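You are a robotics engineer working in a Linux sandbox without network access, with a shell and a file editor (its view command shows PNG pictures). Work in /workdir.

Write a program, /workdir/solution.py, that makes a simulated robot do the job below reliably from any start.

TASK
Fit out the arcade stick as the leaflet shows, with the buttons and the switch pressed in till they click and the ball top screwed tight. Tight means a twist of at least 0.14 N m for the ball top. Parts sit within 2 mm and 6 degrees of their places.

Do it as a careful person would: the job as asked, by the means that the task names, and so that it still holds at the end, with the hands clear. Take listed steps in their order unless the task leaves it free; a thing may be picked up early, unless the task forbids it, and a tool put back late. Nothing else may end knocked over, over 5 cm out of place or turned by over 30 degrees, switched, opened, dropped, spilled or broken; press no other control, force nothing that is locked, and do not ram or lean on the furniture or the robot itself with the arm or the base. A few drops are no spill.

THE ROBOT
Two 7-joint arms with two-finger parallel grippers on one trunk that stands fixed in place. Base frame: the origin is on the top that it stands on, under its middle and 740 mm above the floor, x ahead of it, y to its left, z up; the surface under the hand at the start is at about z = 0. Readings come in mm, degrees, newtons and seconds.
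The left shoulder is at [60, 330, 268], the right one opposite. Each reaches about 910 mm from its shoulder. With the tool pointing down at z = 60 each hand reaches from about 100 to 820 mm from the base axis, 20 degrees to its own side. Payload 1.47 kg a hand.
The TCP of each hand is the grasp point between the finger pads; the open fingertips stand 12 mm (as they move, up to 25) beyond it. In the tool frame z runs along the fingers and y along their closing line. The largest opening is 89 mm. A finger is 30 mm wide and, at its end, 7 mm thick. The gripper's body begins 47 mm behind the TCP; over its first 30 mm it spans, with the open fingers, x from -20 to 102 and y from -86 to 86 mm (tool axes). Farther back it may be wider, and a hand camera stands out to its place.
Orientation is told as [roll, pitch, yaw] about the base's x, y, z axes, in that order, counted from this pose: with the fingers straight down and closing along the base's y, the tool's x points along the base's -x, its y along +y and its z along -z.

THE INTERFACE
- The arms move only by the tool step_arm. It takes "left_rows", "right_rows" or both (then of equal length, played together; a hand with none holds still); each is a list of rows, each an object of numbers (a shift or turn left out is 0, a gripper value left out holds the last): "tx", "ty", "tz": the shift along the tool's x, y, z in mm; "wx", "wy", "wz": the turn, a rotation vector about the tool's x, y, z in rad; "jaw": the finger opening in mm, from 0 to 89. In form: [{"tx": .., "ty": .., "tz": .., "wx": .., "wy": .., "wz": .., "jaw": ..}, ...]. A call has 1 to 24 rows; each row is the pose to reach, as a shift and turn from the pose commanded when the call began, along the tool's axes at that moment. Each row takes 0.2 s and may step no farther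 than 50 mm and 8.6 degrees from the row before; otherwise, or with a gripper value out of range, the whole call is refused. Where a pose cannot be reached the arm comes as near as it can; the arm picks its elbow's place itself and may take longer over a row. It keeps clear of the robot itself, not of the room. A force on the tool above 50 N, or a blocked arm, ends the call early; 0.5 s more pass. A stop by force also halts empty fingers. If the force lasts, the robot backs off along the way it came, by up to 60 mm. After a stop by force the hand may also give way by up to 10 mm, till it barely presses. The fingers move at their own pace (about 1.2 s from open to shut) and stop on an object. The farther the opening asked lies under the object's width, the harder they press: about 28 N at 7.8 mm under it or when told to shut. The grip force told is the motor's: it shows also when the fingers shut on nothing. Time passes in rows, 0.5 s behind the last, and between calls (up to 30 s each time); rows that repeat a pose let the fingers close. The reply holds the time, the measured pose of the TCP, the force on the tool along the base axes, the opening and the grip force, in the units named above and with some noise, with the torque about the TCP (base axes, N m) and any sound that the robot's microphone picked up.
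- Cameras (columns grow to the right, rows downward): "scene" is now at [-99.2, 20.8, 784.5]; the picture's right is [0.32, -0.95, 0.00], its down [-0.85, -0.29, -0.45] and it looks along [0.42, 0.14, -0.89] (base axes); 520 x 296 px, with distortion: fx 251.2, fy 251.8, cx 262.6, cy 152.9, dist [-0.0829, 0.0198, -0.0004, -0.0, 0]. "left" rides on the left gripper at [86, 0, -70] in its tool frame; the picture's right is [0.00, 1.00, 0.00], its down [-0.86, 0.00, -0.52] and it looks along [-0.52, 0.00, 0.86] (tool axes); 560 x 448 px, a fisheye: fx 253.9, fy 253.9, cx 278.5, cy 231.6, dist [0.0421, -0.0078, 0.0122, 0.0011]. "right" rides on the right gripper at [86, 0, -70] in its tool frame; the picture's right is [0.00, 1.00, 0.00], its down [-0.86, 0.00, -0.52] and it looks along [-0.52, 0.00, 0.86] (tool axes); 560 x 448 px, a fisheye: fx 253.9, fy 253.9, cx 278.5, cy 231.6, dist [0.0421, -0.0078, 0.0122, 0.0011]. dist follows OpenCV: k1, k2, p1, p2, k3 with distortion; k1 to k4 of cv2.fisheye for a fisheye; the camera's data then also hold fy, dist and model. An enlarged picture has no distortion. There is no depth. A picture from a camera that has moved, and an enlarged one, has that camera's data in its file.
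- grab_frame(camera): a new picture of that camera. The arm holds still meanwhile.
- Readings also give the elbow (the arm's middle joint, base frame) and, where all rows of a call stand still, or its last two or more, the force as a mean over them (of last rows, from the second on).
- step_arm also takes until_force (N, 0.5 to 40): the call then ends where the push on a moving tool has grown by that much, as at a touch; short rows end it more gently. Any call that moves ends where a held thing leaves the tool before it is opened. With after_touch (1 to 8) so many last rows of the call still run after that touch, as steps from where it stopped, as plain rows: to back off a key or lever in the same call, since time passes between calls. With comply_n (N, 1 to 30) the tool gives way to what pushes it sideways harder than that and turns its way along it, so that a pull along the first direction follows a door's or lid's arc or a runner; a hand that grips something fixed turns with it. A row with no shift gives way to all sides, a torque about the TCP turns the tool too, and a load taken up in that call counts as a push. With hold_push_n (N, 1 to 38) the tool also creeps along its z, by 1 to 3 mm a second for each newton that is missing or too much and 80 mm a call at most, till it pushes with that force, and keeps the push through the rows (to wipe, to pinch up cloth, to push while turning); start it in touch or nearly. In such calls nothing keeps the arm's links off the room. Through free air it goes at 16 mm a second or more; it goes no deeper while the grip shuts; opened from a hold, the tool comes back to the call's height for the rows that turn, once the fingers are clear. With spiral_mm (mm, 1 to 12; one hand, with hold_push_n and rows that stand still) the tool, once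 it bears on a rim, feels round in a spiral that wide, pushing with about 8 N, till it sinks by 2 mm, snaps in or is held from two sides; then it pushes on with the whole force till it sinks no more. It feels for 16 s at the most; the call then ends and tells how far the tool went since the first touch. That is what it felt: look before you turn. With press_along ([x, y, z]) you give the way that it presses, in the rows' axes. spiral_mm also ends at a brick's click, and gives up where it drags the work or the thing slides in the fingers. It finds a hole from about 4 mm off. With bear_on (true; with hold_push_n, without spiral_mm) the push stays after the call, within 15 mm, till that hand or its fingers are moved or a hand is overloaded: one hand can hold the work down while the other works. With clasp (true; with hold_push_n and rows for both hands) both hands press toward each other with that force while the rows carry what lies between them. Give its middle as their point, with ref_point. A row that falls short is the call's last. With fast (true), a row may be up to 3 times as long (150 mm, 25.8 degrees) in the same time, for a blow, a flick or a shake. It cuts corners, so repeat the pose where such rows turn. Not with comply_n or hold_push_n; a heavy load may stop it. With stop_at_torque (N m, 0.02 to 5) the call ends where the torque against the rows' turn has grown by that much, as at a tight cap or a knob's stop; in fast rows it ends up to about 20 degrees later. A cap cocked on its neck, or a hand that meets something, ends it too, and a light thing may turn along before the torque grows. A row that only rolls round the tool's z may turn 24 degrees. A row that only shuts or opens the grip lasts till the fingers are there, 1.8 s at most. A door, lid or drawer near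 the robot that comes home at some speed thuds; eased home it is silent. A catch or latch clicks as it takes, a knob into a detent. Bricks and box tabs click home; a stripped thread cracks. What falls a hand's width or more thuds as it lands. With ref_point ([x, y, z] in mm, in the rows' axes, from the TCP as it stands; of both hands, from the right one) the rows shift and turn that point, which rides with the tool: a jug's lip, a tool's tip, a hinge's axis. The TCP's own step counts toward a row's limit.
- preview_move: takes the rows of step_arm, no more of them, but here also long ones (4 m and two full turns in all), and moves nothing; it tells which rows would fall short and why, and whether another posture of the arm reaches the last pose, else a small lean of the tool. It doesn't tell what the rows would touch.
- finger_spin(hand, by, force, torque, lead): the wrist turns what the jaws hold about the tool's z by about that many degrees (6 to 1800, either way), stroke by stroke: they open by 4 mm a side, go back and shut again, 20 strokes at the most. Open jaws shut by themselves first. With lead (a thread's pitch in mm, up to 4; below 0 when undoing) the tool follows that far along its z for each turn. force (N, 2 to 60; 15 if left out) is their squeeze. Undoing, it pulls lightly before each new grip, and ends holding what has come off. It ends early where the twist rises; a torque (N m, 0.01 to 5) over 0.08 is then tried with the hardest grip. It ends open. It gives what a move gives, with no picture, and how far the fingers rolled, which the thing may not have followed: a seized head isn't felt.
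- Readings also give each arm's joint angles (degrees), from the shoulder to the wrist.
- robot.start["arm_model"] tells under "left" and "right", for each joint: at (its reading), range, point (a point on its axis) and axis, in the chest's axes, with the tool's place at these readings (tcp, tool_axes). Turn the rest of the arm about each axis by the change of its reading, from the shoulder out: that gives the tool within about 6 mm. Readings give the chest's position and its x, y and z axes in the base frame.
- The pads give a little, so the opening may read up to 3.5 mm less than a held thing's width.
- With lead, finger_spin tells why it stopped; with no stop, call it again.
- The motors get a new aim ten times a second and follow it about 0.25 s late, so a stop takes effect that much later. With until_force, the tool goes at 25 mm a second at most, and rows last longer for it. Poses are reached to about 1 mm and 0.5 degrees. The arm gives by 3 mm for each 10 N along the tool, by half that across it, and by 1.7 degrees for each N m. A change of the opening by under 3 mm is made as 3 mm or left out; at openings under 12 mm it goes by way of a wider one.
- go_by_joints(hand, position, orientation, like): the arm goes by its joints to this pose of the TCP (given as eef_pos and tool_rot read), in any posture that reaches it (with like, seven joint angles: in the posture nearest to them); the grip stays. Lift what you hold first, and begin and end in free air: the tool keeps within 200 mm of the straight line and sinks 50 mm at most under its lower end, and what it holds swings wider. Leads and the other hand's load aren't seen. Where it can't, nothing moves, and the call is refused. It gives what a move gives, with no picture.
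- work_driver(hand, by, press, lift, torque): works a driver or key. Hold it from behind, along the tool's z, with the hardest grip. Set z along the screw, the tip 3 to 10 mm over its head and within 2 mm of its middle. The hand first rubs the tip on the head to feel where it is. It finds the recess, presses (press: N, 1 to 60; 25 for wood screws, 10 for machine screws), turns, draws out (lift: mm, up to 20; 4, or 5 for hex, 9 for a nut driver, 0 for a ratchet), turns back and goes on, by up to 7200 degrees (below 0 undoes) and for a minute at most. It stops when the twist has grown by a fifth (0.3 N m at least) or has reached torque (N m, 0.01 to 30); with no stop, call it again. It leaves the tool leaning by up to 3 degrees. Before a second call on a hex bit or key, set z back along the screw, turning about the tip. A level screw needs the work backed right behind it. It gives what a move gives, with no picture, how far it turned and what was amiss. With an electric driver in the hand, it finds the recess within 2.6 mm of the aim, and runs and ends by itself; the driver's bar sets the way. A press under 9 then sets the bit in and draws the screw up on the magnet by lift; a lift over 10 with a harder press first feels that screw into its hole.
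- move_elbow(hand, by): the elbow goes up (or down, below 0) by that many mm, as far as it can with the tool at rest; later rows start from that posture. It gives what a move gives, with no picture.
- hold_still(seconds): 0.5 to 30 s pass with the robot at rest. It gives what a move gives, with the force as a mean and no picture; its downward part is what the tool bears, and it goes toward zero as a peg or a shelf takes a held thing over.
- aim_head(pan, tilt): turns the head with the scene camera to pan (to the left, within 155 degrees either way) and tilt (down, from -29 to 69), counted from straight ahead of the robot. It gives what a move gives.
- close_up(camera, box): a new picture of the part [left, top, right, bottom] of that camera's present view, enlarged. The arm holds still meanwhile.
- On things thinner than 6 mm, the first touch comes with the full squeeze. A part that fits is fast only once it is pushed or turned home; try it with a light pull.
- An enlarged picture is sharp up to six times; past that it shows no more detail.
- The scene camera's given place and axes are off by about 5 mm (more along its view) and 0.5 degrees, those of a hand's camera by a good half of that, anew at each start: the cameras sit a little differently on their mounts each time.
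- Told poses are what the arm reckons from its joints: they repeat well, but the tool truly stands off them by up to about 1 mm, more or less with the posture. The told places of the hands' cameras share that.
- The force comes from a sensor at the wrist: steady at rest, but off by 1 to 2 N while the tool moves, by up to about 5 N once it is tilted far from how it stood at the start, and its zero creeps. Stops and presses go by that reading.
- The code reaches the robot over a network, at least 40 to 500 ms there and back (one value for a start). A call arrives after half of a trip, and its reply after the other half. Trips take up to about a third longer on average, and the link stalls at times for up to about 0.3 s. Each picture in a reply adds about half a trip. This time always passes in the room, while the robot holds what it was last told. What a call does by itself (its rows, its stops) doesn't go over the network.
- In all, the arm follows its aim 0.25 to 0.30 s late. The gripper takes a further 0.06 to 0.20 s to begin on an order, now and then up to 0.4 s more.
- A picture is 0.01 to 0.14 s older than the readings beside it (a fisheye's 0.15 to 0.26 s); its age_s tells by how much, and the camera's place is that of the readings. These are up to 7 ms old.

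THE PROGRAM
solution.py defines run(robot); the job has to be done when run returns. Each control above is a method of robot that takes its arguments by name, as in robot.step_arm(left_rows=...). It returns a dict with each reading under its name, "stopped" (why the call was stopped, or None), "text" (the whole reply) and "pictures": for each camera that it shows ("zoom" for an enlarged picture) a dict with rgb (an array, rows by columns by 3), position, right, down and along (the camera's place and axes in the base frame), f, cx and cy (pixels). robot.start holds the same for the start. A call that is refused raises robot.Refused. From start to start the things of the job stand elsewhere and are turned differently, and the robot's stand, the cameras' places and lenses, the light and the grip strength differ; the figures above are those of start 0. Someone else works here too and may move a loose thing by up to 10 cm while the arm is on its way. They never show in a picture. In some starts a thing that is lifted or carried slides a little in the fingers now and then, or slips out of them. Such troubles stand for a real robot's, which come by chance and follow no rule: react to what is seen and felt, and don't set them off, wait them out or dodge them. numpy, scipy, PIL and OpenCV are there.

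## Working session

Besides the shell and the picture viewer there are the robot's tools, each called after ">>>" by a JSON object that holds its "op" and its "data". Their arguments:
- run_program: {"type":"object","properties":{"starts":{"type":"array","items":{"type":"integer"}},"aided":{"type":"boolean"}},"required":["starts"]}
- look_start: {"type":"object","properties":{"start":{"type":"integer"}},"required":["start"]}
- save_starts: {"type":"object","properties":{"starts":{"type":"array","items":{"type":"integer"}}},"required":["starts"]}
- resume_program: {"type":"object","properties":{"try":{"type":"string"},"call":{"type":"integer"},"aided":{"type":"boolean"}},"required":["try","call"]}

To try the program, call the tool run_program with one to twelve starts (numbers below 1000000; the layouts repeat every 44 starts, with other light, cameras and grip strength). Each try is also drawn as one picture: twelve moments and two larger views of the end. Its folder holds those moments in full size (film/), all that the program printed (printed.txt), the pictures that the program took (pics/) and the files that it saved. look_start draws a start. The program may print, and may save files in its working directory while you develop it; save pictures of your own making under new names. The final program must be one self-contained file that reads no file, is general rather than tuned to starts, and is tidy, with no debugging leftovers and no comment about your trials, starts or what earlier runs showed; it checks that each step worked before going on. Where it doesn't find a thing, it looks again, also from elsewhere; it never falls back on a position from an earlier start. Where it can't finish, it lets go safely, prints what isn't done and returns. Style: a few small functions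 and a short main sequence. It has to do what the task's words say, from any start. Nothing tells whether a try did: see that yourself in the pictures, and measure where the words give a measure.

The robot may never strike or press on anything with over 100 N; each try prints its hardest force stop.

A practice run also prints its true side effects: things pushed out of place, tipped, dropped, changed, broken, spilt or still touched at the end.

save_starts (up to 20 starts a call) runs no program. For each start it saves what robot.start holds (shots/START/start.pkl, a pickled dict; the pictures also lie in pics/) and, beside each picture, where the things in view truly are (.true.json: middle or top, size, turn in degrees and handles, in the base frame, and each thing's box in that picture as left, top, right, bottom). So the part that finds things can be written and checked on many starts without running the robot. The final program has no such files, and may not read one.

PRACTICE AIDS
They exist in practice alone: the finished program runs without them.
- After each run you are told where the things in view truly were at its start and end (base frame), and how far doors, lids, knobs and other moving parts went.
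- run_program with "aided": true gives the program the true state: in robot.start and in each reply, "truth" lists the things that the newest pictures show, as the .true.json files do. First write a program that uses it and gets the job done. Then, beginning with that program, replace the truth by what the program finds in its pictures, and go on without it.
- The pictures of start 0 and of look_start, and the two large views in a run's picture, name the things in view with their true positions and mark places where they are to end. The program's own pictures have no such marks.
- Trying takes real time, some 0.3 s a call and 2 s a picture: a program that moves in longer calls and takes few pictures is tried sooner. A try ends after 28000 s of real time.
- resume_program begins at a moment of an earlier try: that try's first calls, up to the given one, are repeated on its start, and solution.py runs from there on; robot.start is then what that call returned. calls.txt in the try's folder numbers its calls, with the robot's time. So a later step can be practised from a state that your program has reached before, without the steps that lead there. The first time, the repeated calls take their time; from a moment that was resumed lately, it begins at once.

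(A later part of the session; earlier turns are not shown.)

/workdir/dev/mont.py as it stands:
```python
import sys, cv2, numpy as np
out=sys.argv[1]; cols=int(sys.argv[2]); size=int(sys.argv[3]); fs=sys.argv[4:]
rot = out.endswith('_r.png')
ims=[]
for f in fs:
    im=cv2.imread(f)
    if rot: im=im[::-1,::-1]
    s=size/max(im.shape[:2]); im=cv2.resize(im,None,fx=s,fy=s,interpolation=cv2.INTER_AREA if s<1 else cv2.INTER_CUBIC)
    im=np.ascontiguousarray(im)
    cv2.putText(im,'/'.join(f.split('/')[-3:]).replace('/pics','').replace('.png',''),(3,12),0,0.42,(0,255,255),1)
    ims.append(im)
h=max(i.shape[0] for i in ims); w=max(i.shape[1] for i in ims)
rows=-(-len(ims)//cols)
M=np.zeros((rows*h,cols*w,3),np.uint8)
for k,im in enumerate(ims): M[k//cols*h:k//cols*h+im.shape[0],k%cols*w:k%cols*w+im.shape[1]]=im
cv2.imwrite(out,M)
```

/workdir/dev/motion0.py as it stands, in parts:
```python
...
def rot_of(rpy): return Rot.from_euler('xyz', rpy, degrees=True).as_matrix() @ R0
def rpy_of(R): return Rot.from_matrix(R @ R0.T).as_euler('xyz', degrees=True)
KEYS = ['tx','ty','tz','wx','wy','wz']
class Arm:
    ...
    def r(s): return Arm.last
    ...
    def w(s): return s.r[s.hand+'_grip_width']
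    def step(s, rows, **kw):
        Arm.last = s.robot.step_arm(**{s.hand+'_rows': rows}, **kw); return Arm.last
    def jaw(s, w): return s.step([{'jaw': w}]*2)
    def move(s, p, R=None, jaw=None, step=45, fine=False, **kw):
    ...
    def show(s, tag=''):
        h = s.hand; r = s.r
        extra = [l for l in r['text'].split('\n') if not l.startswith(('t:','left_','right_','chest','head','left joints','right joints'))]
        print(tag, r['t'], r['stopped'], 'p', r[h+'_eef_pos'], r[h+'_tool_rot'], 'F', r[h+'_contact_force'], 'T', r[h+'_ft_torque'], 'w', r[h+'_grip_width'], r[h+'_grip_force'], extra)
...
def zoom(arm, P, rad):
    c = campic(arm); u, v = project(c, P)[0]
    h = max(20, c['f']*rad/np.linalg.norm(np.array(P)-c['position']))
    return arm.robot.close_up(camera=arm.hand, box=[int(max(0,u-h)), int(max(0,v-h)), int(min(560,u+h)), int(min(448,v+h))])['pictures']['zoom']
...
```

View /tmp/m.png

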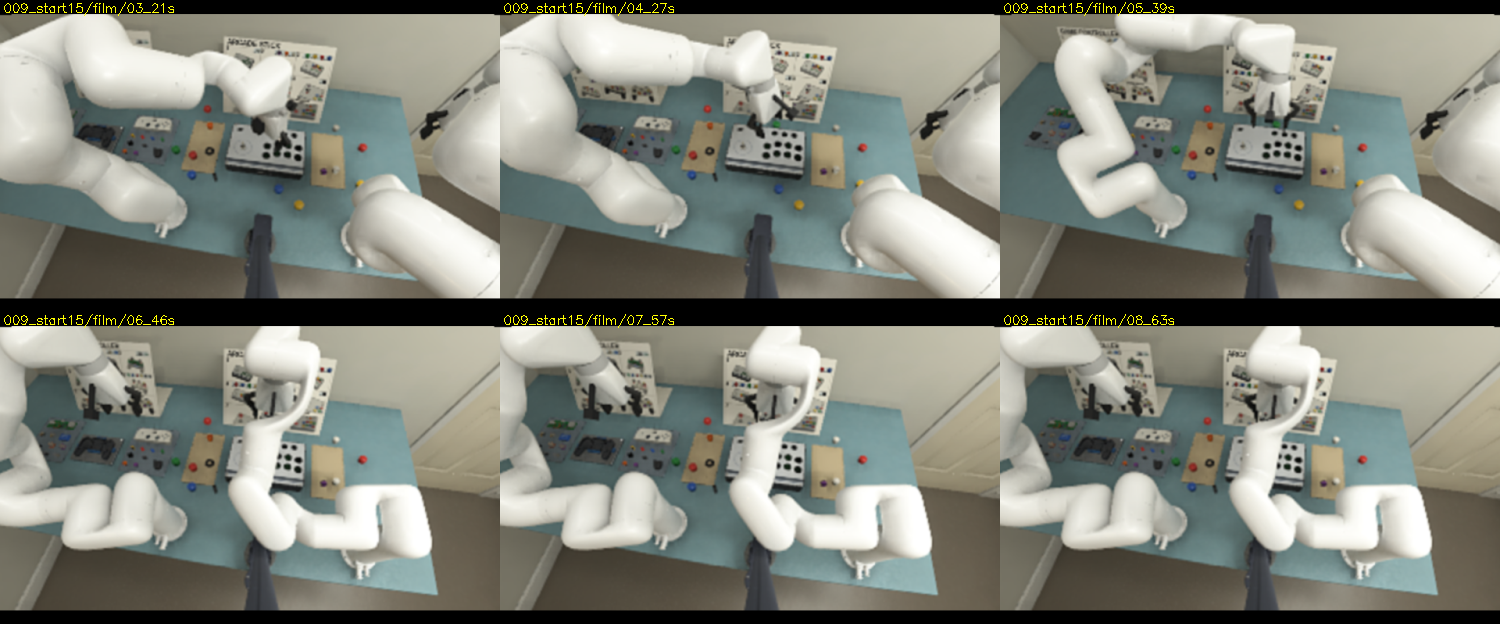

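```bash
cd /workdir; cat > dev/kin0.py <<'E'
def fk(model, q):
    """joint points, axes, tcp, tool axes in chest frame (+268 z)"""
    R, t = np.eye(3), np.array([0, 0, 268.])
    pts, axs = [], []
    for a, c, d in zip(np.array(model['axis']), np.array(model['point']), np.radians(np.array(q)-model['at'])):
        pts.append(R@c+t); axs.append(R@a)
        Q = Rot.from_rotvec(a/np.linalg.norm(a)*d).as_matrix()
        t = t + R@(c-Q@c); R = R@Q
    return np.array(pts), np.array(axs), R@model['tcp']+t, R@np.array(model['tool_axes']).T
def ik(model, p, R, q0, stiff=(1,1,.05,1,1,1,1)):
    q = np.array(q0, float); lo, hi = np.array(model['range']).T; W=np.array(stiff)
    for _ in range(100):
        pts, axs, t, Q = fk(model, q)
        e = np.r_[p-t, 200*Rot.from_matrix(R@Q.T).as_rotvec()]
        if np.linalg.norm(e) < .05: return q
        J = np.vstack([np.cross(axs, t-pts).T, 200*axs.T])*W
        dq = W*(J.T@np.linalg.solve(J@J.T+25*np.eye(6), e))
        q = np.clip(q+np.degrees(dq*min(1, .4/np.abs(dq).max())), lo+2, hi-2)
E
cat dev/motion0.py dev/kin0.py > /tmp/t.py; cat >> /tmp/t.py <<'E'
import pickle
np.set_printoptions(precision=1,suppress=True,linewidth=150)
for s in (0,15):
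  d=pickle.load(open(f'shots/{s}/start.pkl','rb'))
  for h in ('left','right'):
    m=d['arm_model'][h]
    pts,axs,t,R=fk(m,[0]*7); print(h,m['at']); print(pts.ravel(),t); print(axs.round(3).ravel(), R.ravel())
E
python3 /tmp/t.py
cat dev/motion0.py dev/kin0.py > solution.py; cat >> solution.py <<'E'
np.set_printoptions(precision=1,suppress=True,linewidth=150)
def run(robot):
    L, R = Arm(robot,'left'), Arm(robot,'right')
    def go(A,p,yaw,seed):
        m=robot.start['arm_model'][A.hand]; q=ik(m,np.array(p,float),rot_of([0,0,yaw]),seed); t=A.r['t']
        try: Arm.last=robot.go_by_joints(hand=A.hand,position=list(map(float,p)),orientation=[0,0,yaw],like=list(map(float,q)))
        except robot.Refused as e: print('refused',e); return
        print(q, A.r[A.hand+'_joint angles'], round(A.r['t']-t,1)); A.show()
        return q
    go(L,[250,560,350],140,[-50,-30,0,120,0,80,0])
    go(R,[340,-330,250],-90,[0,0,0,120,0,80,-90])
    go(R,[340,-330,250],90,[0,0,0,120,0,80,90])
    go(R,[340,-330,250],-90,[0,0,0,120,0,80,-90])
    go(R,[600,-330,150],-90,[0,0,0,120,0,80,-90])
    go(R,[150,-100,150],-90,[60,0,0,120,0,80,-90])
    a=go(R,[330,-215,100],-90,[20,0,0,120,0,80,-90])
    R.move([330,-215,55]); a=np.array(R.r['right_joint angles']); print(a)
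    b=go(R,[330,280,55],-90,[60,0,0,120,0,80,-90])
    if b is not None:
        c=np.array(R.r['right_joint angles']); print((100*(c-a)/(b-a)))
    print(R.r['text'])
E
```

```text
left [79.26, -52.43, -43.19, 127.17, -32.97, 95.45, -133.92]
[  60.   330.   268.    60.   330.   268.    60.   330.   561.1  112.6  330.   561.    35.   329.9  903.4   35.   329.9  903.4  -40.9  330.  1000.5] [ -40.9  330.  1150.3]
[ 0.  0. -1.  0.  1.  0. -0.  0. -1. -0.  1.  0. -0.  0. -1. -0.  1.  0. -0.  0. -1.] [-1.  0.  0. -0. -1. -0.  0. -0.  1.]
right [43.71, -13.71, -5.28, 111.84, -1.24, 81.83, -141.23]
[  60.  -330.   268.    60.  -330.   268.    60.  -330.   561.   112.5 -330.   561.1   35.1 -330.1  903.5   35.1 -330.1  903.5  -40.9 -330.  1000.5] [ -40.9 -330.  1150.3]
[ 0.  0.  1. -0.  1.  0. -0. -0.  1. -0.  1.  0. -0. -0.  1. -0.  1.  0.  0. -0.  1.] [-1. -0.  0.  0. -1. -0.  0. -0.  1.]
left [32.08, -7.99, 8.63, 113.25, 1.22, 74.62, -139.73]
[  60.   330.   268.    60.   330.   268.    60.   330.   561.   112.5  330.1  561.    35.   330.   903.5   35.   330.   903.5  -41.   329.9 1000.4] [ -41.   329.9 1150.2]
[ 0.  0. -1.  0.  1.  0.  0.  0. -1.  0.  1.  0.  0.  0. -1.  0.  1.  0.  0.  0. -1.] [-1. -0. -0.  0. -1. -0. -0. -0.  1.]
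right [-66.48, -15.02, 10.1, 124.75, 2.92, 70.18, 122.33]
[  60.  -330.   268.    60.  -330.   268.    60.  -330.   561.   112.5 -330.   561.    35.  -329.9  903.4   35.  -329.9  903.4  -41.  -329.9 1000.5] [ -41.1 -329.9 1150.3]
[ 0.  0.  1.  0.  1.  0.  0. -0.  1.  0.  1.  0.  0.  0.  1.  0.  1. -0. -0.  0.  1.] [-1. -0. -0.  0. -1.  0. -0.  0.  1.]
```

>>> {"op": "run_program", "data": {"starts": [11], "aided": true}}

```text
start 11: the program ran to its end; ended at 23 s after 9 calls; force stops 0; side effects: stick case is still touched; picture: runs/010_start11/film.png
truly, at the start (base frame, mm): shaft sleeve middle [486.0, 176.0, 16.0], turned -125.0 degrees; dust washer middle [304.0, 333.0, 13.0], turned 89.0 degrees; large arcade button middle [126.0, -43.0, 14.0], turned -163.0 degrees; large arcade button middle [413.0, 334.0, 18.0], turned 23.0 degrees; large arcade button middle [182.0, -118.0, 14.0], turned -145.0 degrees; large arcade button middle [476.0, 48.0, 14.0], turned -163.0 degrees; large arcade button middle [113.0, 55.0, 14.0], turned 142.0 degrees; large arcade button middle [502.0, -136.0, 14.0], turned 59.0 degrees; large arcade button middle [190.0, 481.0, 14.0], turned 148.0 degrees; large arcade button middle [356.0, -78.0, 18.0], turned -125.0 degrees; small arcade button middle [230.0, -225.0, 14.0], turned -134.0 degrees; small arcade button middle [495.0, 420.0, 14.0], turned -16.0 degrees; small arcade button middle [346.0, -285.0, 14.0], turned 18.0 degrees; rocker switch middle [162.0, 143.0, 8.0], turned 113.0 degrees; ball top middle [406.0, 455.0, 17.0], turned 96.0 degrees; arcade stick case middle [340.0, 120.0, 46.0], turned -90.0 degrees
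truly, at the end (base frame, mm): shaft sleeve middle [486.0, 176.0, 16.0], turned -125.0 degrees; dust washer middle [279.0, 377.0, 13.0], turned 92.0 degrees; large arcade button middle [126.0, -43.0, 14.0], turned -163.0 degrees; large arcade button middle [392.0, 374.0, 18.0], turned 25.0 degrees; large arcade button middle [182.0, -118.0, 14.0], turned -145.0 degrees; large arcade button middle [476.0, 48.0, 14.0], turned -163.0 degrees; large arcade button middle [113.0, 55.0, 14.0], turned 142.0 degrees; large arcade button middle [502.0, -136.0, 14.0], turned 59.0 degrees; large arcade button middle [190.0, 483.0, 14.0], turned 147.0 degrees; large arcade button middle [356.0, -78.0, 18.0], turned -125.0 degrees; small arcade button middle [230.0, -225.0, 14.0], turned -134.0 degrees; small arcade button middle [495.0, 420.0, 14.0], turned -16.0 degrees; small arcade button middle [346.0, -285.0, 14.0], turned 18.0 degrees; rocker switch middle [162.0, 143.0, 8.0], turned 113.0 degrees; ball top middle [400.0, 494.0, 17.0], turned 48.0 degrees; arcade stick case middle [307.0, 198.0, 46.0], turned -88.0 degrees
[-50.2 -34.8  -0.1 128.   -0.1  86.8 -90.3] [-52.0, -34.9, 1.1, 128.0, 0.6, 86.8, -91.0] 2.5
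 2.5 None p [249.6, 560.1, 350.1] [-0.1, 0.0, 140.2] F [0.7, -0.1, -0.4] T [0.01, 0.13, 0.01] w 88.9 0.1 []
[  0.  -39.5   0.  147.3  -0.   72.2 -90. ] [1.4, -39.7, -1.3, 147.5, -0.7, 72.1, -89.3] 2.3
 4.8 None p [339.5, -330.2, 249.9] [0.1, 0.1, -90.1] F [-0.6, 0.0, 0.1] T [0.02, -0.07, -0.01] w 88.9 0.1 []
[ -0.  -39.5  -0.  147.3  -0.   72.2  90. ] [-0.2, -39.6, 0.1, 147.2, 0.1, 72.3, 89.8] 4.5
 9.3 None p [339.8, -330.6, 250.4] [0.0, 0.0, 90.0] F [0.0, -0.3, -0.4] T [0.06, 0.01, 0.0] w 88.9 0.1 []
[  0.  -39.5   0.  147.3  -0.   72.2 -90. ] [1.4, -39.6, -1.1, 147.3, -0.7, 72.2, -89.2] 4.2
 13.5 None p [340.0, -329.8, 249.8] [0.0, 0.0, -90.0] F [-0.1, 0.2, -0.3] T [-0.02, 0.0, -0.01] w 88.9 0.0 []
[  0.   17.8   0.  107.4  -0.   54.8 -90. ] [1.8, 18.0, -1.9, 107.2, 0.6, 54.9, -90.4] 1.9
 15.4 None p [600.6, -329.7, 149.3] [-0.1, -0.1, -90.0] F [-0.1, 0.0, 0.1] T [0.02, -0.01, -0.01] w 88.9 0.1 []
[ 68.6 -42.1   0.1 165.5   0.1  56.6 -21.4] [67.5, -42.1, 1.2, 165.5, 0.8, 56.7, -22.1] 2.3
 17.7 None p [150.4, -100.5, 150.0] [0.1, -0.1, -90.0] F [-0.2, 0.0, -0.3] T [0.02, -0.01, 0.0] w 88.9 0.1 []
[ 23.1 -22.2   0.  162.2   0.   40.  -66.9] [23.3, -22.2, -0.2, 162.0, -0.1, 40.2, -67.0] 1.7
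 19.4 None p [330.2, -214.9, 100.4] [-0.1, 0.0, -90.0] F [0.5, -0.2, -0.2] T [0.05, 0.09, 0.0] w 88.9 0.1 []
[ 23.2 -12.8  -0.1 164.4  -0.2  28.5 -66.7]
[ 66.1  50.2  -0.   71.4   0.   58.4 -23.9] [64.4, 49.1, 0.5, 71.4, -0.4, 59.1, -25.8] 2.6
 23.0 None p [345.2, 274.2, 67.5] [0.2, 0.4, -89.3] F [11.4, -21.1, 19.8] T [0.25, 0.52, 0.92] w 89.6 0.7 []
[ 95.9  98.2 849.3 100.  -88.5 102.3  95.5]
t: 23.0
left_eef_pos: [249.7, 559.9, 350.2]
left_tool_rot: [-0.1, 0.0, 140.0]
left_contact_force: [0.4, -0.1, -0.1]
left_ft_torque: [0.03, 0.05, 0.0]
left_grip_width: 88.9
left_grip_force: 0.1
left_joint angles: [-51.9, -34.9, 1.0, 128.1, 0.6, 86.7, -91.1]
left_elbow: [-16.2, 231.1, 538.2]
right_eef_pos: [345.2, 274.2, 67.5]
right_tool_rot: [0.2, 0.4, -89.3]
right_contact_force: [11.4, -21.1, 19.8]
right_ft_torque: [0.25, 0.52, 0.92]
right_grip_width: 89.6
right_grip_force: 0.7
right_joint angles: [64.4, 49.1, 0.5, 71.4, -0.4, 59.1, -25.8]
right_elbow: [170.1, -99.0, 420.0]
chest position: [-0.0, 0.0, 267.9]
chest axes: [[1.0, 0.0001, 0.0002], [-0.0001, 1.0, 0.0002], [-0.0002, -0.0002, 1.0]]
head pan, tilt: [19.3, 62.5]
```

```bash
cd /workdir; cat > dev/geo.py <<'E'
import pickle, numpy as np, cv2
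from scipy.spatial.transform import Rotation as Rot
from scipy.optimize import least_squares
from scipy import ndimage as ndi
exec(open('dev/motion0.py').read())
np.set_printoptions(precision=2,suppress=True,linewidth=150)
def rays(pic, uv):
    x=(uv[:,0]-pic['cx'])/pic['f']; y=(uv[:,1]-pic['cy'])/pic.get('fy',pic['f'])
    if pic.get('model')=='fisheye':
        d=np.hypot(x,y); th=d.copy(); k=pic['dist']
        for _ in range(8): th=d/(1+k[0]*th**2+k[1]*th**4+k[2]*th**6+k[3]*th**8)
        return np.c_[x*np.sin(th)/d,y*np.sin(th)/d,np.cos(th)]
    v=np.c_[x,y,np.ones(len(x))]; return v/np.linalg.norm(v,axis=1)[:,None]
def onplane(pic, v, z, d=np.zeros(6)):
    M=np.c_[pic['right'],pic['down'],pic['along']]
    o=pic['position']+M@d[:3]; w=v@(M@Rot.from_rotvec(d[3:]/100).as_matrix()).T
    return o+w*((z-o[2])/w[:,2])[:,None]
o=pickle.load(open('runs/009_start15/calib.pkl','rb'))
obs=[]
for i,(h,r) in enumerate(o):
    if h!='left': continue
    pic=list(r['pictures'].values())[0]
    g=(pic['rgb'].astype(float)).mean(2)
    up=4; G=cv2.resize(g,None,fx=up,fy=up,interpolation=cv2.INTER_LINEAR)
    bg=cv2.resize(ndi.maximum_filter(cv2.GaussianBlur(g,(0,0),1),7),None,fx=up,fy=up)
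    m=((G<0.55*bg)|(G<50)).astype(np.uint8)
    for c in cv2.findContours(m,cv2.RETR_LIST,cv2.CHAIN_APPROX_NONE)[0]:
        if len(c)<100: continue
        uv=(c[::8,0]+.5)/up-.5; v=rays(pic,uv); P=onplane(pic,v,50)
        cen=P.mean(0); rr=np.linalg.norm(P-cen,axis=1)
        if abs(cen[0]-340)<90 and abs(cen[1]-20)<140 and 10<rr.mean()<17 and rr.std()<.6 and cen[1]<60: obs.append((i,pic,v,cen,rr.mean()))
cs=[]
for i,pic,v,cen,rm in obs:
    if not any(np.linalg.norm(cen[:2]-c[:2])<14 for c in cs): cs.append(np.r_[cen[:2],rm])
cs=np.array(cs); print(len(obs),len(cs))
for name,sel in (('all',lambda i:True),('fish',lambda i:i%2==0),('zoom',lambda i:i%2==1)):
    ob=[x for x in obs if sel(x[0])]
    idx=[np.argmin(np.linalg.norm(cs[:,:2]-x[3][:2],axis=1)) for x in ob]
    def res(x,per=False):
        H=x[7:].reshape(-1,3); out=[]
        for (i,pic,v,cen,rm),k in zip(ob,idx):
            P=onplane(pic,v,x[6],x[:6]); e=np.linalg.norm(P[:,:2]-H[k,:2],axis=1)-H[k,2]; out.append(e)
            if per: out[-1]=(i,*(2*(e[:,None]*(P[:,:2]-H[k,:2])/H[k,2]).mean(0)),e.mean())
        return np.array(out) if per else np.concatenate(out)
    s=least_squares(res,np.r_[np.zeros(6),50,cs.ravel()],loss='soft_l1',f_scale=.3)
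    print(name,s.x[:7],np.std(s.fun)); H=s.x[7:].reshape(-1,3)-[340,20,0]
    if name!='fish': print(H[np.lexsort((H[:,1],H[:,0].round(-1)))].T)
    p=res(s.x,True); print(np.array([p[p[:,0]==i].mean(0) for i in np.unique(p[:,0])]).T)
E
python3 dev/geo.py
```

```text
192 11
all [ 0.59  2.36 -2.28 -0.39  0.19  0.23 55.14] 0.26434805161875874
[[ -36.18  -28.36  -22.29  -22.22    4.83   12.66   18.72   18.78   66.69   66.75   66.8 ]
 [  -1.55 -118.62  -79.61  -40.59   -1.6  -118.67  -79.65  -40.63  -99.74  -61.68  -23.67]
 [  15.08   15.12   15.09   15.08   15.06   15.09   15.08   15.07   12.08   12.07   12.06]]
[[ 0.    1.    2.    3.    4.    5.    6.    7.    8.    9.   10.   11.   12.   13.   14.   15.   16.   17.  ]
 [-0.8   0.25  0.04  0.31 -0.25 -0.11 -0.19 -0.12  0.2  -0.05  0.09 -0.23  0.08 -0.01 -0.24  0.26 -0.3   0.11]
 [-0.64  0.01 -0.09  0.04 -0.15 -0.07 -0.39 -0.06 -0.18 -0.02  0.27  0.23 -0.48  0.09  0.22  0.15 -0.11  0.23]
 [-0.25  0.06 -0.05 -0.01 -0.13 -0.1  -0.07  0.05 -0.04  0.06 -0.1   0.05 -0.19  0.08 -0.23  0.02 -0.23  0.07]]
fish [ 0.35  1.54 -2.19 -0.8   0.41  0.22 54.63] 0.21102073271394842
[[ 0.    2.    4.    6.    8.   10.   12.   14.   16.  ]
 [-0.21  0.15 -0.07 -0.25  0.12 -0.1   0.01  0.2   0.06]
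 [-0.29  0.05  0.03 -0.07 -0.1   0.31 -0.08 -0.08  0.17]
 [-0.15  0.09 -0.02  0.03  0.09  0.02 -0.07 -0.09 -0.1 ]]
zoom [ 0.48  2.38 -2.42 -0.37  0.19  0.28 55.17] 0.14963402962253172
[[ -36.16  -28.39  -22.29  -22.21    4.87   12.66   18.74   18.82   66.72   66.8    66.86]
 [  -1.52 -118.69  -79.63  -40.58   -1.58 -118.72  -79.67  -40.64  -99.77  -61.72  -23.68]
 [  15.14   15.17   15.15   15.14   15.12   15.15   15.13   15.13   12.14   12.12   12.11]]
[[ 1.    3.    5.    7.    9.   11.   13.   15.   17.  ]
 [ 0.09  0.21 -0.24 -0.11  0.02 -0.13  0.01  0.09  0.01]
 [-0.05 -0.04 -0.17 -0.18 -0.07  0.22 -0.03  0.18  0.11]
 [ 0.   -0.05 -0.14  0.01  0.01  0.01  0.03 -0.03  0.02]]
```

```bash
cd /workdir; cat >> dev/kin0.py <<'E'
np.set_printoptions(precision=1,suppress=True,linewidth=150)
def Rz(d): return Rot.from_euler('z',d,degrees=True).as_matrix()
def go(A,p,R,seed=None):
    if np.isscalar(R): R=rot_of([0,0,R])
    p=np.array(p,float); sg=1 if A.hand=='right' else -1
    az=np.degrees(np.arctan2(p[1]+330*sg,p[0]-60))*sg
    yaw=np.degrees(np.arctan2(R[0,1]*-1,R[1,1]))
    j7=(az-180-sg*yaw+180)%360-180
    m=A.robot.start['arm_model'][A.hand]; q=ik(m,p,R,seed or [az,0,0,120,0,70,np.clip(j7,-170,170)])
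    Arm.last=A.robot.go_by_joints(hand=A.hand,position=list(map(float,p)),orientation=list(map(float,rpy_of(R))),like=list(map(float,q)))
def hold(A,s=0.5): Arm.last=A.robot.hold_still(seconds=s)
E
cat dev/motion0.py dev/kin0.py > solution.py; cat >> solution.py <<'E'
import pickle
def run(robot):
    L, R = Arm(robot,'left'), Arm(robot,'right')
    go(L,[250,560,350],140)
    C=np.array([340,20,55.]); pics=[]
    for b,h,off in (([255,-345,0],(18,-40),(0,0)),([421,-365,0],(18,-79),(1,0)),([196,-42,0],(12,-118),(0,2)),([303,-251,4],(66,-61),(0,0))):
        b=np.array(b,float); yaw=-45
        go(R,b+[0,0,190],yaw); R.move(b+[0,0,90],jaw=52); R.move(b+[0,0,43],fine=True); R.jaw(15); R.show('grip')
        R.move(b+[0,0,190]); R.show('lifted')
        if off==(0,0):
            go(R,[330,-120,230],0); go(L,[330,10,215],rot_of([-60,0,0])@Rz(-90)); L.show()
            pics.append(zoom(L,R.p-[0,0,25],28)); pics.append(zoom(R,R.p-[0,0,25],28)); go(L,[250,560,350],140)
        t=C+np.r_[np.add(h,off),0]
        go(R,t+[0,0,135],yaw); R.move(t+[0,0,48],fine=True); R.show('over')
        pics.append(zoom(R,t+[0,0,10],32))
        R.move(t+[0,0,34],step=1.5,until_force=8); R.show('in')
        if R.r['stopped']:
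            R.step([{}]*3,hold_push_n=10,spiral_mm=4); R.show('spiral')
        R.jaw(45); R.show('open'); R.move(t+[0,0,65]); pics.append(zoom(R,t+[0,0,10],32))
        R.move(t+[0,0,60],jaw=0); R.jaw(0); R.move(t+[0,0,25],step=3,until_force=3); R.show('touch')
        for f in (8,8,8,8):
            R.move(t+[0,0,15],step=1.5,until_force=f); R.show('press')
        R.move(t+[0,0,65],jaw=52);  pics.append(zoom(R,t+[0,0,10],32)); R.move(t+[0,0,135])
    pickle.dump(pics,open('pics.pkl','wb'))
E
```

```text
(no output)
```

>>> {"op": "run_program", "data": {"starts": [15], "aided": true}}

```text
start 15: the program ran to its end; ended at 172 s after 126 calls; force stops 0; side effects: none; picture: runs/011_start15/film.png
truly, at the start (base frame, mm): shaft sleeve middle [213.0, 197.0, 6.0], turned -64.0 degrees; dust washer middle [315.0, 241.0, 13.0], turned 91.0 degrees; large arcade button middle [196.0, -42.0, 14.0], turned -93.0 degrees; large arcade button middle [285.0, 300.0, 18.0], turned 172.0 degrees; large arcade button middle [146.0, -118.0, 14.0], turned 39.0 degrees; large arcade button middle [301.0, 376.0, 14.0], turned 4.0 degrees; large arcade button middle [255.0, -345.0, 14.0], turned -69.0 degrees; large arcade button middle [477.0, -8.0, 14.0], turned -120.0 degrees; large arcade button middle [205.0, 283.0, 14.0], turned 99.0 degrees; large arcade button middle [421.0, -365.0, 14.0], turned -42.0 degrees; small arcade button middle [303.0, -251.0, 18.0], turned 41.0 degrees; small arcade button middle [432.0, 267.0, 18.0], turned -140.0 degrees; small arcade button middle [501.0, -259.0, 14.0], turned -12.0 degrees; rocker switch middle [291.0, -206.0, 12.0], turned -76.0 degrees; ball top middle [519.0, 300.0, 17.0], turned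 154.0 degrees; arcade stick case middle [340.0, 20.0, 46.0], turned -90.0 degrees
truly, at the end (base frame, mm): shaft sleeve middle [213.0, 197.0, 6.0], turned -64.0 degrees; dust washer middle [315.0, 241.0, 13.0], turned 91.0 degrees; large arcade button middle [354.0, -99.0, 50.0], turned -94.0 degrees; large arcade button middle [285.0, 300.0, 18.0], turned 172.0 degrees; large arcade button middle [146.0, -118.0, 14.0], turned 39.0 degrees; large arcade button middle [301.0, 376.0, 14.0], turned 4.0 degrees; large arcade button middle [312.0, -383.0, 14.0], turned -73.0 degrees; large arcade button middle [477.0, -8.0, 14.0], turned -120.0 degrees; large arcade button middle [205.0, 283.0, 14.0], turned 99.0 degrees; large arcade button middle [360.0, -60.0, 50.0], turned -39.0 degrees; small arcade button middle [408.0, -42.0, 50.0], turned 40.0 degrees; small arcade button middle [432.0, 267.0, 18.0], turned -140.0 degrees; small arcade button middle [501.0, -259.0, 14.0], turned -12.0 degrees; rocker switch middle [291.0, -206.0, 12.0], turned -76.0 degrees; ball top middle [519.0, 300.0, 17.0], turned 154.0 degrees; arcade stick case middle [340.0, 20.0, 46.0], turned -90.0 degrees
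6 27.6 ['the right tool went since the first touch: [0.1, -0.4, -15.4]', 'stopped in row 3 (right hand): it sank and bears again, or is held from two sides; the commanded pose is now the measured one']
open 157.6 None p [407.7, -42.9, 79.5] [-0.2, 0.2, -44.8] F [-0.2, 0.5, -0.1] T [-0.08, -0.02, 0.0] w 45.5 0.0 []
touch 164.0 stopped in row 12 (right hand): the force on the tool changed by as much as was asked; the commanded pose now lies on the row's line, as far along as the tool got p [406.3, -40.5, 86.8] [-0.2, 0.2, -44.8] F [0.2, -0.4, 2.7] T [-0.09, -0.11, -0.01] w 0.0 21.8 ["stopped in row 12 (right hand): the force on the tool changed by as much as was asked; the commanded pose now lies on the row's line, as far along as the tool got"]
press 165.5 stopped in row 4 (right hand): the force on the tool changed by as much as was asked; the commanded pose now lies on the row's line, as far along as the tool got p [406.5, -40.4, 86.8] [-0.2, 0.2, -44.8] F [-0.2, 0.3, 1.2] T [-0.06, -0.04, -0.02] w 0.0 22.6 ["stopped in row 4 (right hand): the force on the tool changed by as much as was asked; the commanded pose now lies on the row's line, as far along as the tool got"]
press 167.0 stopped in row 4 (right hand): the force on the tool changed by as much as was asked; the commanded pose now lies on the row's line, as far along as the tool got p [406.3, -40.6, 86.8] [-0.2, 0.2, -44.8] F [-0.1, 0.3, 0.1] T [-0.05, -0.01, -0.01] w 0.0 21.7 ["stopped in row 4 (right hand): the force on the tool changed by as much as was asked; the commanded pose now lies on the row's line, as far along as the tool got"]
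press 168.4 stopped in row 4 (right hand): the force on the tool changed by as much as was asked; the commanded pose now lies on the row's line, as far along as the tool got p [406.1, -40.6, 86.8] [-0.3, 0.2, -44.8] F [-0.6, -0.2, 0.8] T [-0.02, -0.02, -0.01] w 0.0 22.1 ["stopped in row 4 (right hand): the force on the tool changed by as much as was asked; the commanded pose now lies on the row's line, as far along as the tool got"]
press 169.9 stopped in row 4 (right hand): the force on the tool changed by as much as was asked; the commanded pose now lies on the row's line, as far along as the tool got p [406.0, -40.6, 86.8] [-0.2, 0.2, -44.8] F [-0.6, -0.2, 0.9] T [-0.03, -0.02, -0.01] w 0.0 22.6 ["stopped in row 4 (right hand): the force on the tool changed by as much as was asked; the commanded pose now lies on the row's line, as far along as the tool got"]
```

```bash
cd /workdir; cat > dev/pp.sh <<'E'
#!/bin/bash
sed -E "s/stopped in row [0-9]+ \((right|left) hand\): //g; s/the force on the tool changed by as much as was asked/FORCE/g; s/; the commanded pose now lies on the row's line, as far along as the tool got//g; s/; the commanded pose is now the measured one//g; s/\[\"FORCE\"\]//; s/, //g; s/ \[\]$//" "$@"
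E
sed -i 's/; s\/, \/\/g//; ' dev/pp.sh; chmod +x dev/pp.sh; dev/pp.sh runs/011_start15/printed.txt | sed -E 's/T \[[^]]*\]//' | cut -c1-260; python3 dev/mont.py /tmp/m_r.png 5 330 $(ls runs/011_start15/pics/*.png | grep -v 000_)
```

```text
grip 14.9 None p [254.7, -345.0, 43.4] [-0.2, 0.0, -45.2] F [-0.3, 0.0, 0.0]  w 14.8 0.1
lifted 16.4 None p [254.8, -345.6, 189.3] [-0.1, -0.1, -45.1] F [-0.1, -0.2, -0.2]  w 14.8 0.0
 20.7 None p [329.7, 10.3, 214.4] [-0.3, 60.0, 89.5] F [2.9, -0.6, -3.7]  w 88.8 0.0
over 29.2 None p [357.3, -19.1, 102.9] [-0.1, -0.2, -44.7] F [-0.2, 0.2, -0.1]  w 14.8 0.1
in 32.0 None p [357.7, -21.0, 89.3] [-0.2, -0.2, -44.7] F [-0.2, 0.0, 0.0]  w 14.8 0.1
open 33.6 None p [357.7, -20.9, 89.4] [-0.2, -0.2, -44.7] F [-0.2, -0.2, -0.2]  w 44.8 0.1
touch 40.0 None p [357.9, -20.2, 79.2] [-0.2, -0.2, -44.7] F [-0.2, -0.1, 0.2]  w 0.0 22.9
press 41.5 FORCE p [358.2, -20.0, 78.8] [-0.2, -0.1, -44.7] F [-0.5, -0.3, 0.8]  w 0.0 23.5 
press 42.8 FORCE p [358.3, -19.9, 78.8] [-0.2, -0.1, -44.7] F [-0.5, -0.1, 0.8]  w 0.0 22.3 
press 44.2 FORCE p [358.3, -19.9, 78.8] [-0.2, -0.1, -44.7] F [-0.4, -0.2, 0.8]  w 0.0 22.5 
press 45.6 FORCE p [358.3, -19.8, 78.8] [-0.2, -0.1, -44.7] F [-0.3, -0.2, 0.8]  w 0.0 22.8 
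grip 56.3 None p [421.5, -365.0, 42.5] [0.1, 0.0, -45.0] F [0.1, 0.3, 0.6]  w 32.9 28.1
lifted 57.8 None p [420.4, -364.3, 189.2] [0.0, 0.2, -45.0] F [-0.3, 0.4, -0.7]  w 32.9 27.9
over 63.2 None p [357.9, -58.7, 103.1] [0.3, 0.4, -45.0] F [-0.1, 0.2, 0.0]  w 32.9 27.9
in 65.4 FORCE p [359.1, -59.2, 96.5] [0.2, 0.3, -45.0] F [0.2, -0.4, 0.3]  w 32.9 27.9 
spiral 73.1 it sank and bears again, or is held from two sides p [360.1, -61.7, 79.5] [-0.3, 0.3, -43.6] F [0.0, 0.5, 0.6]  w 32.9 27.9 ['the right tool went since the first touch: [0.4, -2.2, -16.7]', 'it sank and bears again, or is held from two sides']
open 74.6 None p [360.1, -61.7, 79.5] [-0.3, 0.3, -43.6] F [-0.2, -0.3, -0.1]  w 45.5 0.1
touch 80.9 FORCE p [359.1, -59.1, 87.0] [0.1, 0.2, -43.6] F [-0.2, 0.0, 1.0]  w 0.0 17.5 
press 82.4 FORCE p [359.8, -58.7, 86.9] [0.0, 0.2, -43.6] F [-2.6, -1.3, 9.3]  w 0.0 17.6 
press 83.9 FORCE p [359.4, -59.0, 86.9] [0.0, 0.2, -43.6] F [-0.5, -0.4, 1.1]  w 0.0 18.0 
press 85.4 FORCE p [359.7, -58.7, 86.9] [0.1, 0.2, -43.6] F [-0.2, 0.4, 0.7]  w 0.0 17.5 
press 86.7 FORCE p [359.3, -58.6, 86.9] [0.1, 0.2, -43.6] F [-0.3, 0.4, 0.3]  w 0.0 17.7 
grip 97.1 None p [195.2, -42.3, 42.8] [-0.1, 0.0, -44.9] F [-0.1, 0.1, 0.5]  w 32.9 27.3
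lifted 98.5 None p [196.0, -42.2, 190.5] [-0.1, 0.1, -44.9] F [0.0, 0.0, 0.2]  w 32.9 28.1
over 105.1 None p [352.2, -95.9, 103.3] [0.0, 0.1, -44.9] F [-0.3, 0.0, -0.2]  w 32.9 28.0
in 107.5 FORCE p [351.8, -96.7, 96.7] [-0.1, 0.1, -44.9] F [-0.5, -0.5, 0.5]  w 32.9 28.4 
spiral 110.9 it sank and bears again, or is held from two sides p [352.1, -99.0, 86.0] [0.7, 0.2, -44.6] F [0.0, 0.0, -0.1]  w 32.9 28.1 ['the right tool went since the first touch: [-0.2, -2.3, -10.5]', 'it sank and bears again, or is held from two sides']
open 112.3 None p [352.1, -99.0, 85.9] [0.7, 0.2, -44.6] F [-0.1, 0.3, 0.6]  w 45.5 0.0
touch 118.6 FORCE p [352.3, -95.4, 87.1] [0.7, 0.2, -44.6] F [-0.5, -0.1, 0.9]  w 0.0 22.7 
press 119.9 FORCE p [352.3, -95.3, 87.1] [0.7, 0.2, -44.6] F [-0.1, -0.3, 0.9]  w 0.0 22.5 
press 121.3 FORCE p [352.5, -95.2, 87.1] [0.7, 0.2, -44.6] F [-0.3, 0.2, 0.5]  w 0.0 23.1 
press 122.6 FORCE p [352.5, -95.2, 87.1] [0.7, 0.2, -44.6] F [-0.5, 0.0, 0.9]  w 0.0 22.3 
press 124.0 FORCE p [352.5, -95.1, 87.1] [0.7, 0.2, -44.6] F [-0.4, 0.3, 0.5]  w 0.0 22.6 
grip 134.1 None p [302.5, -251.4, 47.0] [-0.1, 0.0, -45.0] F [-0.2, 0.0, -0.2]  w 26.6 28.3
lifted 135.5 None p [303.1, -252.0, 194.2] [0.0, 0.0, -44.8] F [-0.1, 0.3, -0.1]  w 26.6 28.3
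 140.1 None p [329.6, 9.6, 214.8] [-0.3, 60.0, 89.8] F [3.4, -1.1, -4.3]  w 88.8 0.0
over 149.0 None p [405.7, -40.6, 103.3] [0.4, -0.3, -44.8] F [0.0, 0.4, -0.2]  w 26.6 27.8
in 151.7 FORCE p [406.9, -42.0, 95.4] [0.3, -0.3, -44.8] F [0.0, -0.5, 0.2]  w 26.6 27.1 
spiral 156.0 it sank and bears again, or is held from two sides p [407.7, -43.0, 79.5] [-0.2, 0.2, -44.8] F [0.3, 0.5, 0.4]  w 26.6 27.6 ['the right tool went since the first touch: [0.1, -0.4, -15.4]', 'it sank and bears again, or is held from two sides']
open 157.6 None p [407.7, -42.9, 79.5] [-0.2, 0.2, -44.8] F [-0.2, 0.5, -0.1]  w 45.5 0.0
touch 164.0 FORCE p [406.3, -40.5, 86.8] [-0.2, 0.2, -44.8] F [0.2, -0.4, 2.7]  w 0.0 21.8 
press 165.5 FORCE p [406.5, -40.4, 86.8] [-0.2, 0.2, -44.8] F [-0.2, 0.3, 1.2]  w 0.0 22.6 
press 167.0 FORCE p [406.3, -40.6, 86.8] [-0.2, 0.2, -44.8] F [-0.1, 0.3, 0.1]  w 0.0 21.7 
press 168.4 FORCE p [406.1, -40.6, 86.8] [-0.3, 0.2, -44.8] F [-0.6, -0.2, 0.8]  w 0.0 22.1 
press 169.9 FORCE p [406.0, -40.6, 86.8] [-0.2, 0.2, -44.8] F [-0.6, -0.2, 0.9]  w 0.0 22.6 
```

View /tmp/m_r.png

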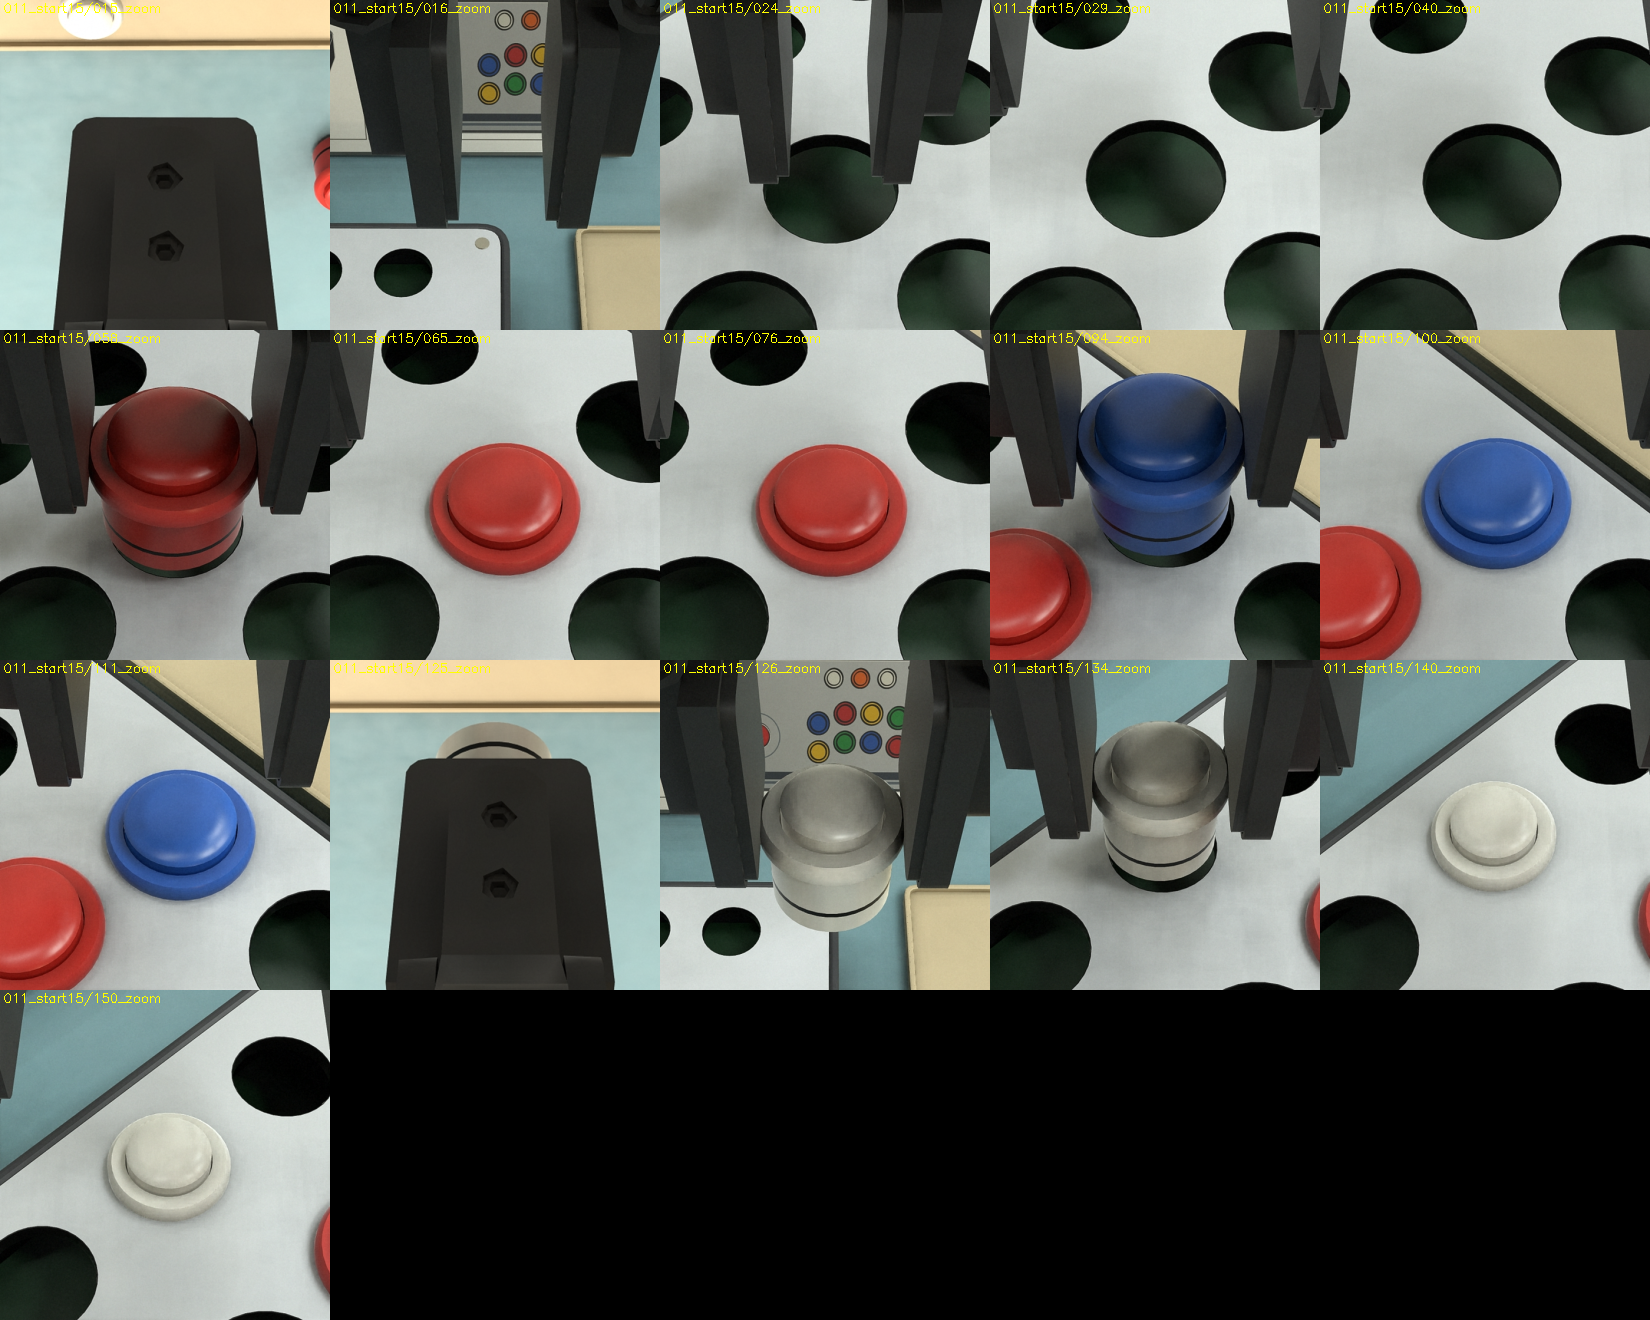

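```bash
cd /workdir; tail -3 runs/011_start15/calls.txt; cat dev/motion0.py dev/kin0.py > solution.py; cat >> solution.py <<'E'
def run(robot):
    L, R = Arm(robot,'left'), Arm(robot,'right')
    C=np.array([340,20,55.])
    for h,mode in (((66,-61),'uf'),((18,-79),'hp'),((12,-118),'hp2')):
        t=C+np.r_[h,0]+[1.5,-.7,0]
        R.move(t+[0,0,60],jaw=0); R.jaw(0); R.move(t+[0,0,36]); R.move(t+[0,0,25],step=3,until_force=3); R.show('touch')
        if mode=='uf':
            for f in (12,16,20,25,30,38):
                R.move(t+[0,0,10],step=1.5,until_force=f); R.show('press %d'%f)
        elif mode=='hp':
            for f in (15,25,35): R.step([{}]*8,hold_push_n=f); R.show('push %d'%f)
        else:
            for d in (3,2,2,2,2): R.step([{'tz':d}]*3); R.show('plain')
        R.move(t+[0,0,60])
    np.set_printoptions(precision=2)
    R.move([330,-100,140]); p0=R.p; c=np.zeros(3); R0_=R.R
    seq=[(0,0,0)]*2+[(.5,0,0)]*4+[(-.5,0,0)]*4+[(0,.5,0)]*3+[(0,-.5,0)]*3+[(0,0,10),(0,0,10),(0,0,10),(0,0,-10),(0,0,-10),(0,0,-10),(0,0,30),(0,0,0),(0,0,0)]
    for d in seq:
        R.step([dict(zip(KEYS,np.array(d)*k/2)) for k in (1,2)]); c+=d; print(d, (R0_.T@(R.p-p0)-c), R.r['right_tool_rot'])
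E
```

```text
124 171.3 s step_arm
125 171.4 s close_up
126 172.5 s step_arm
```

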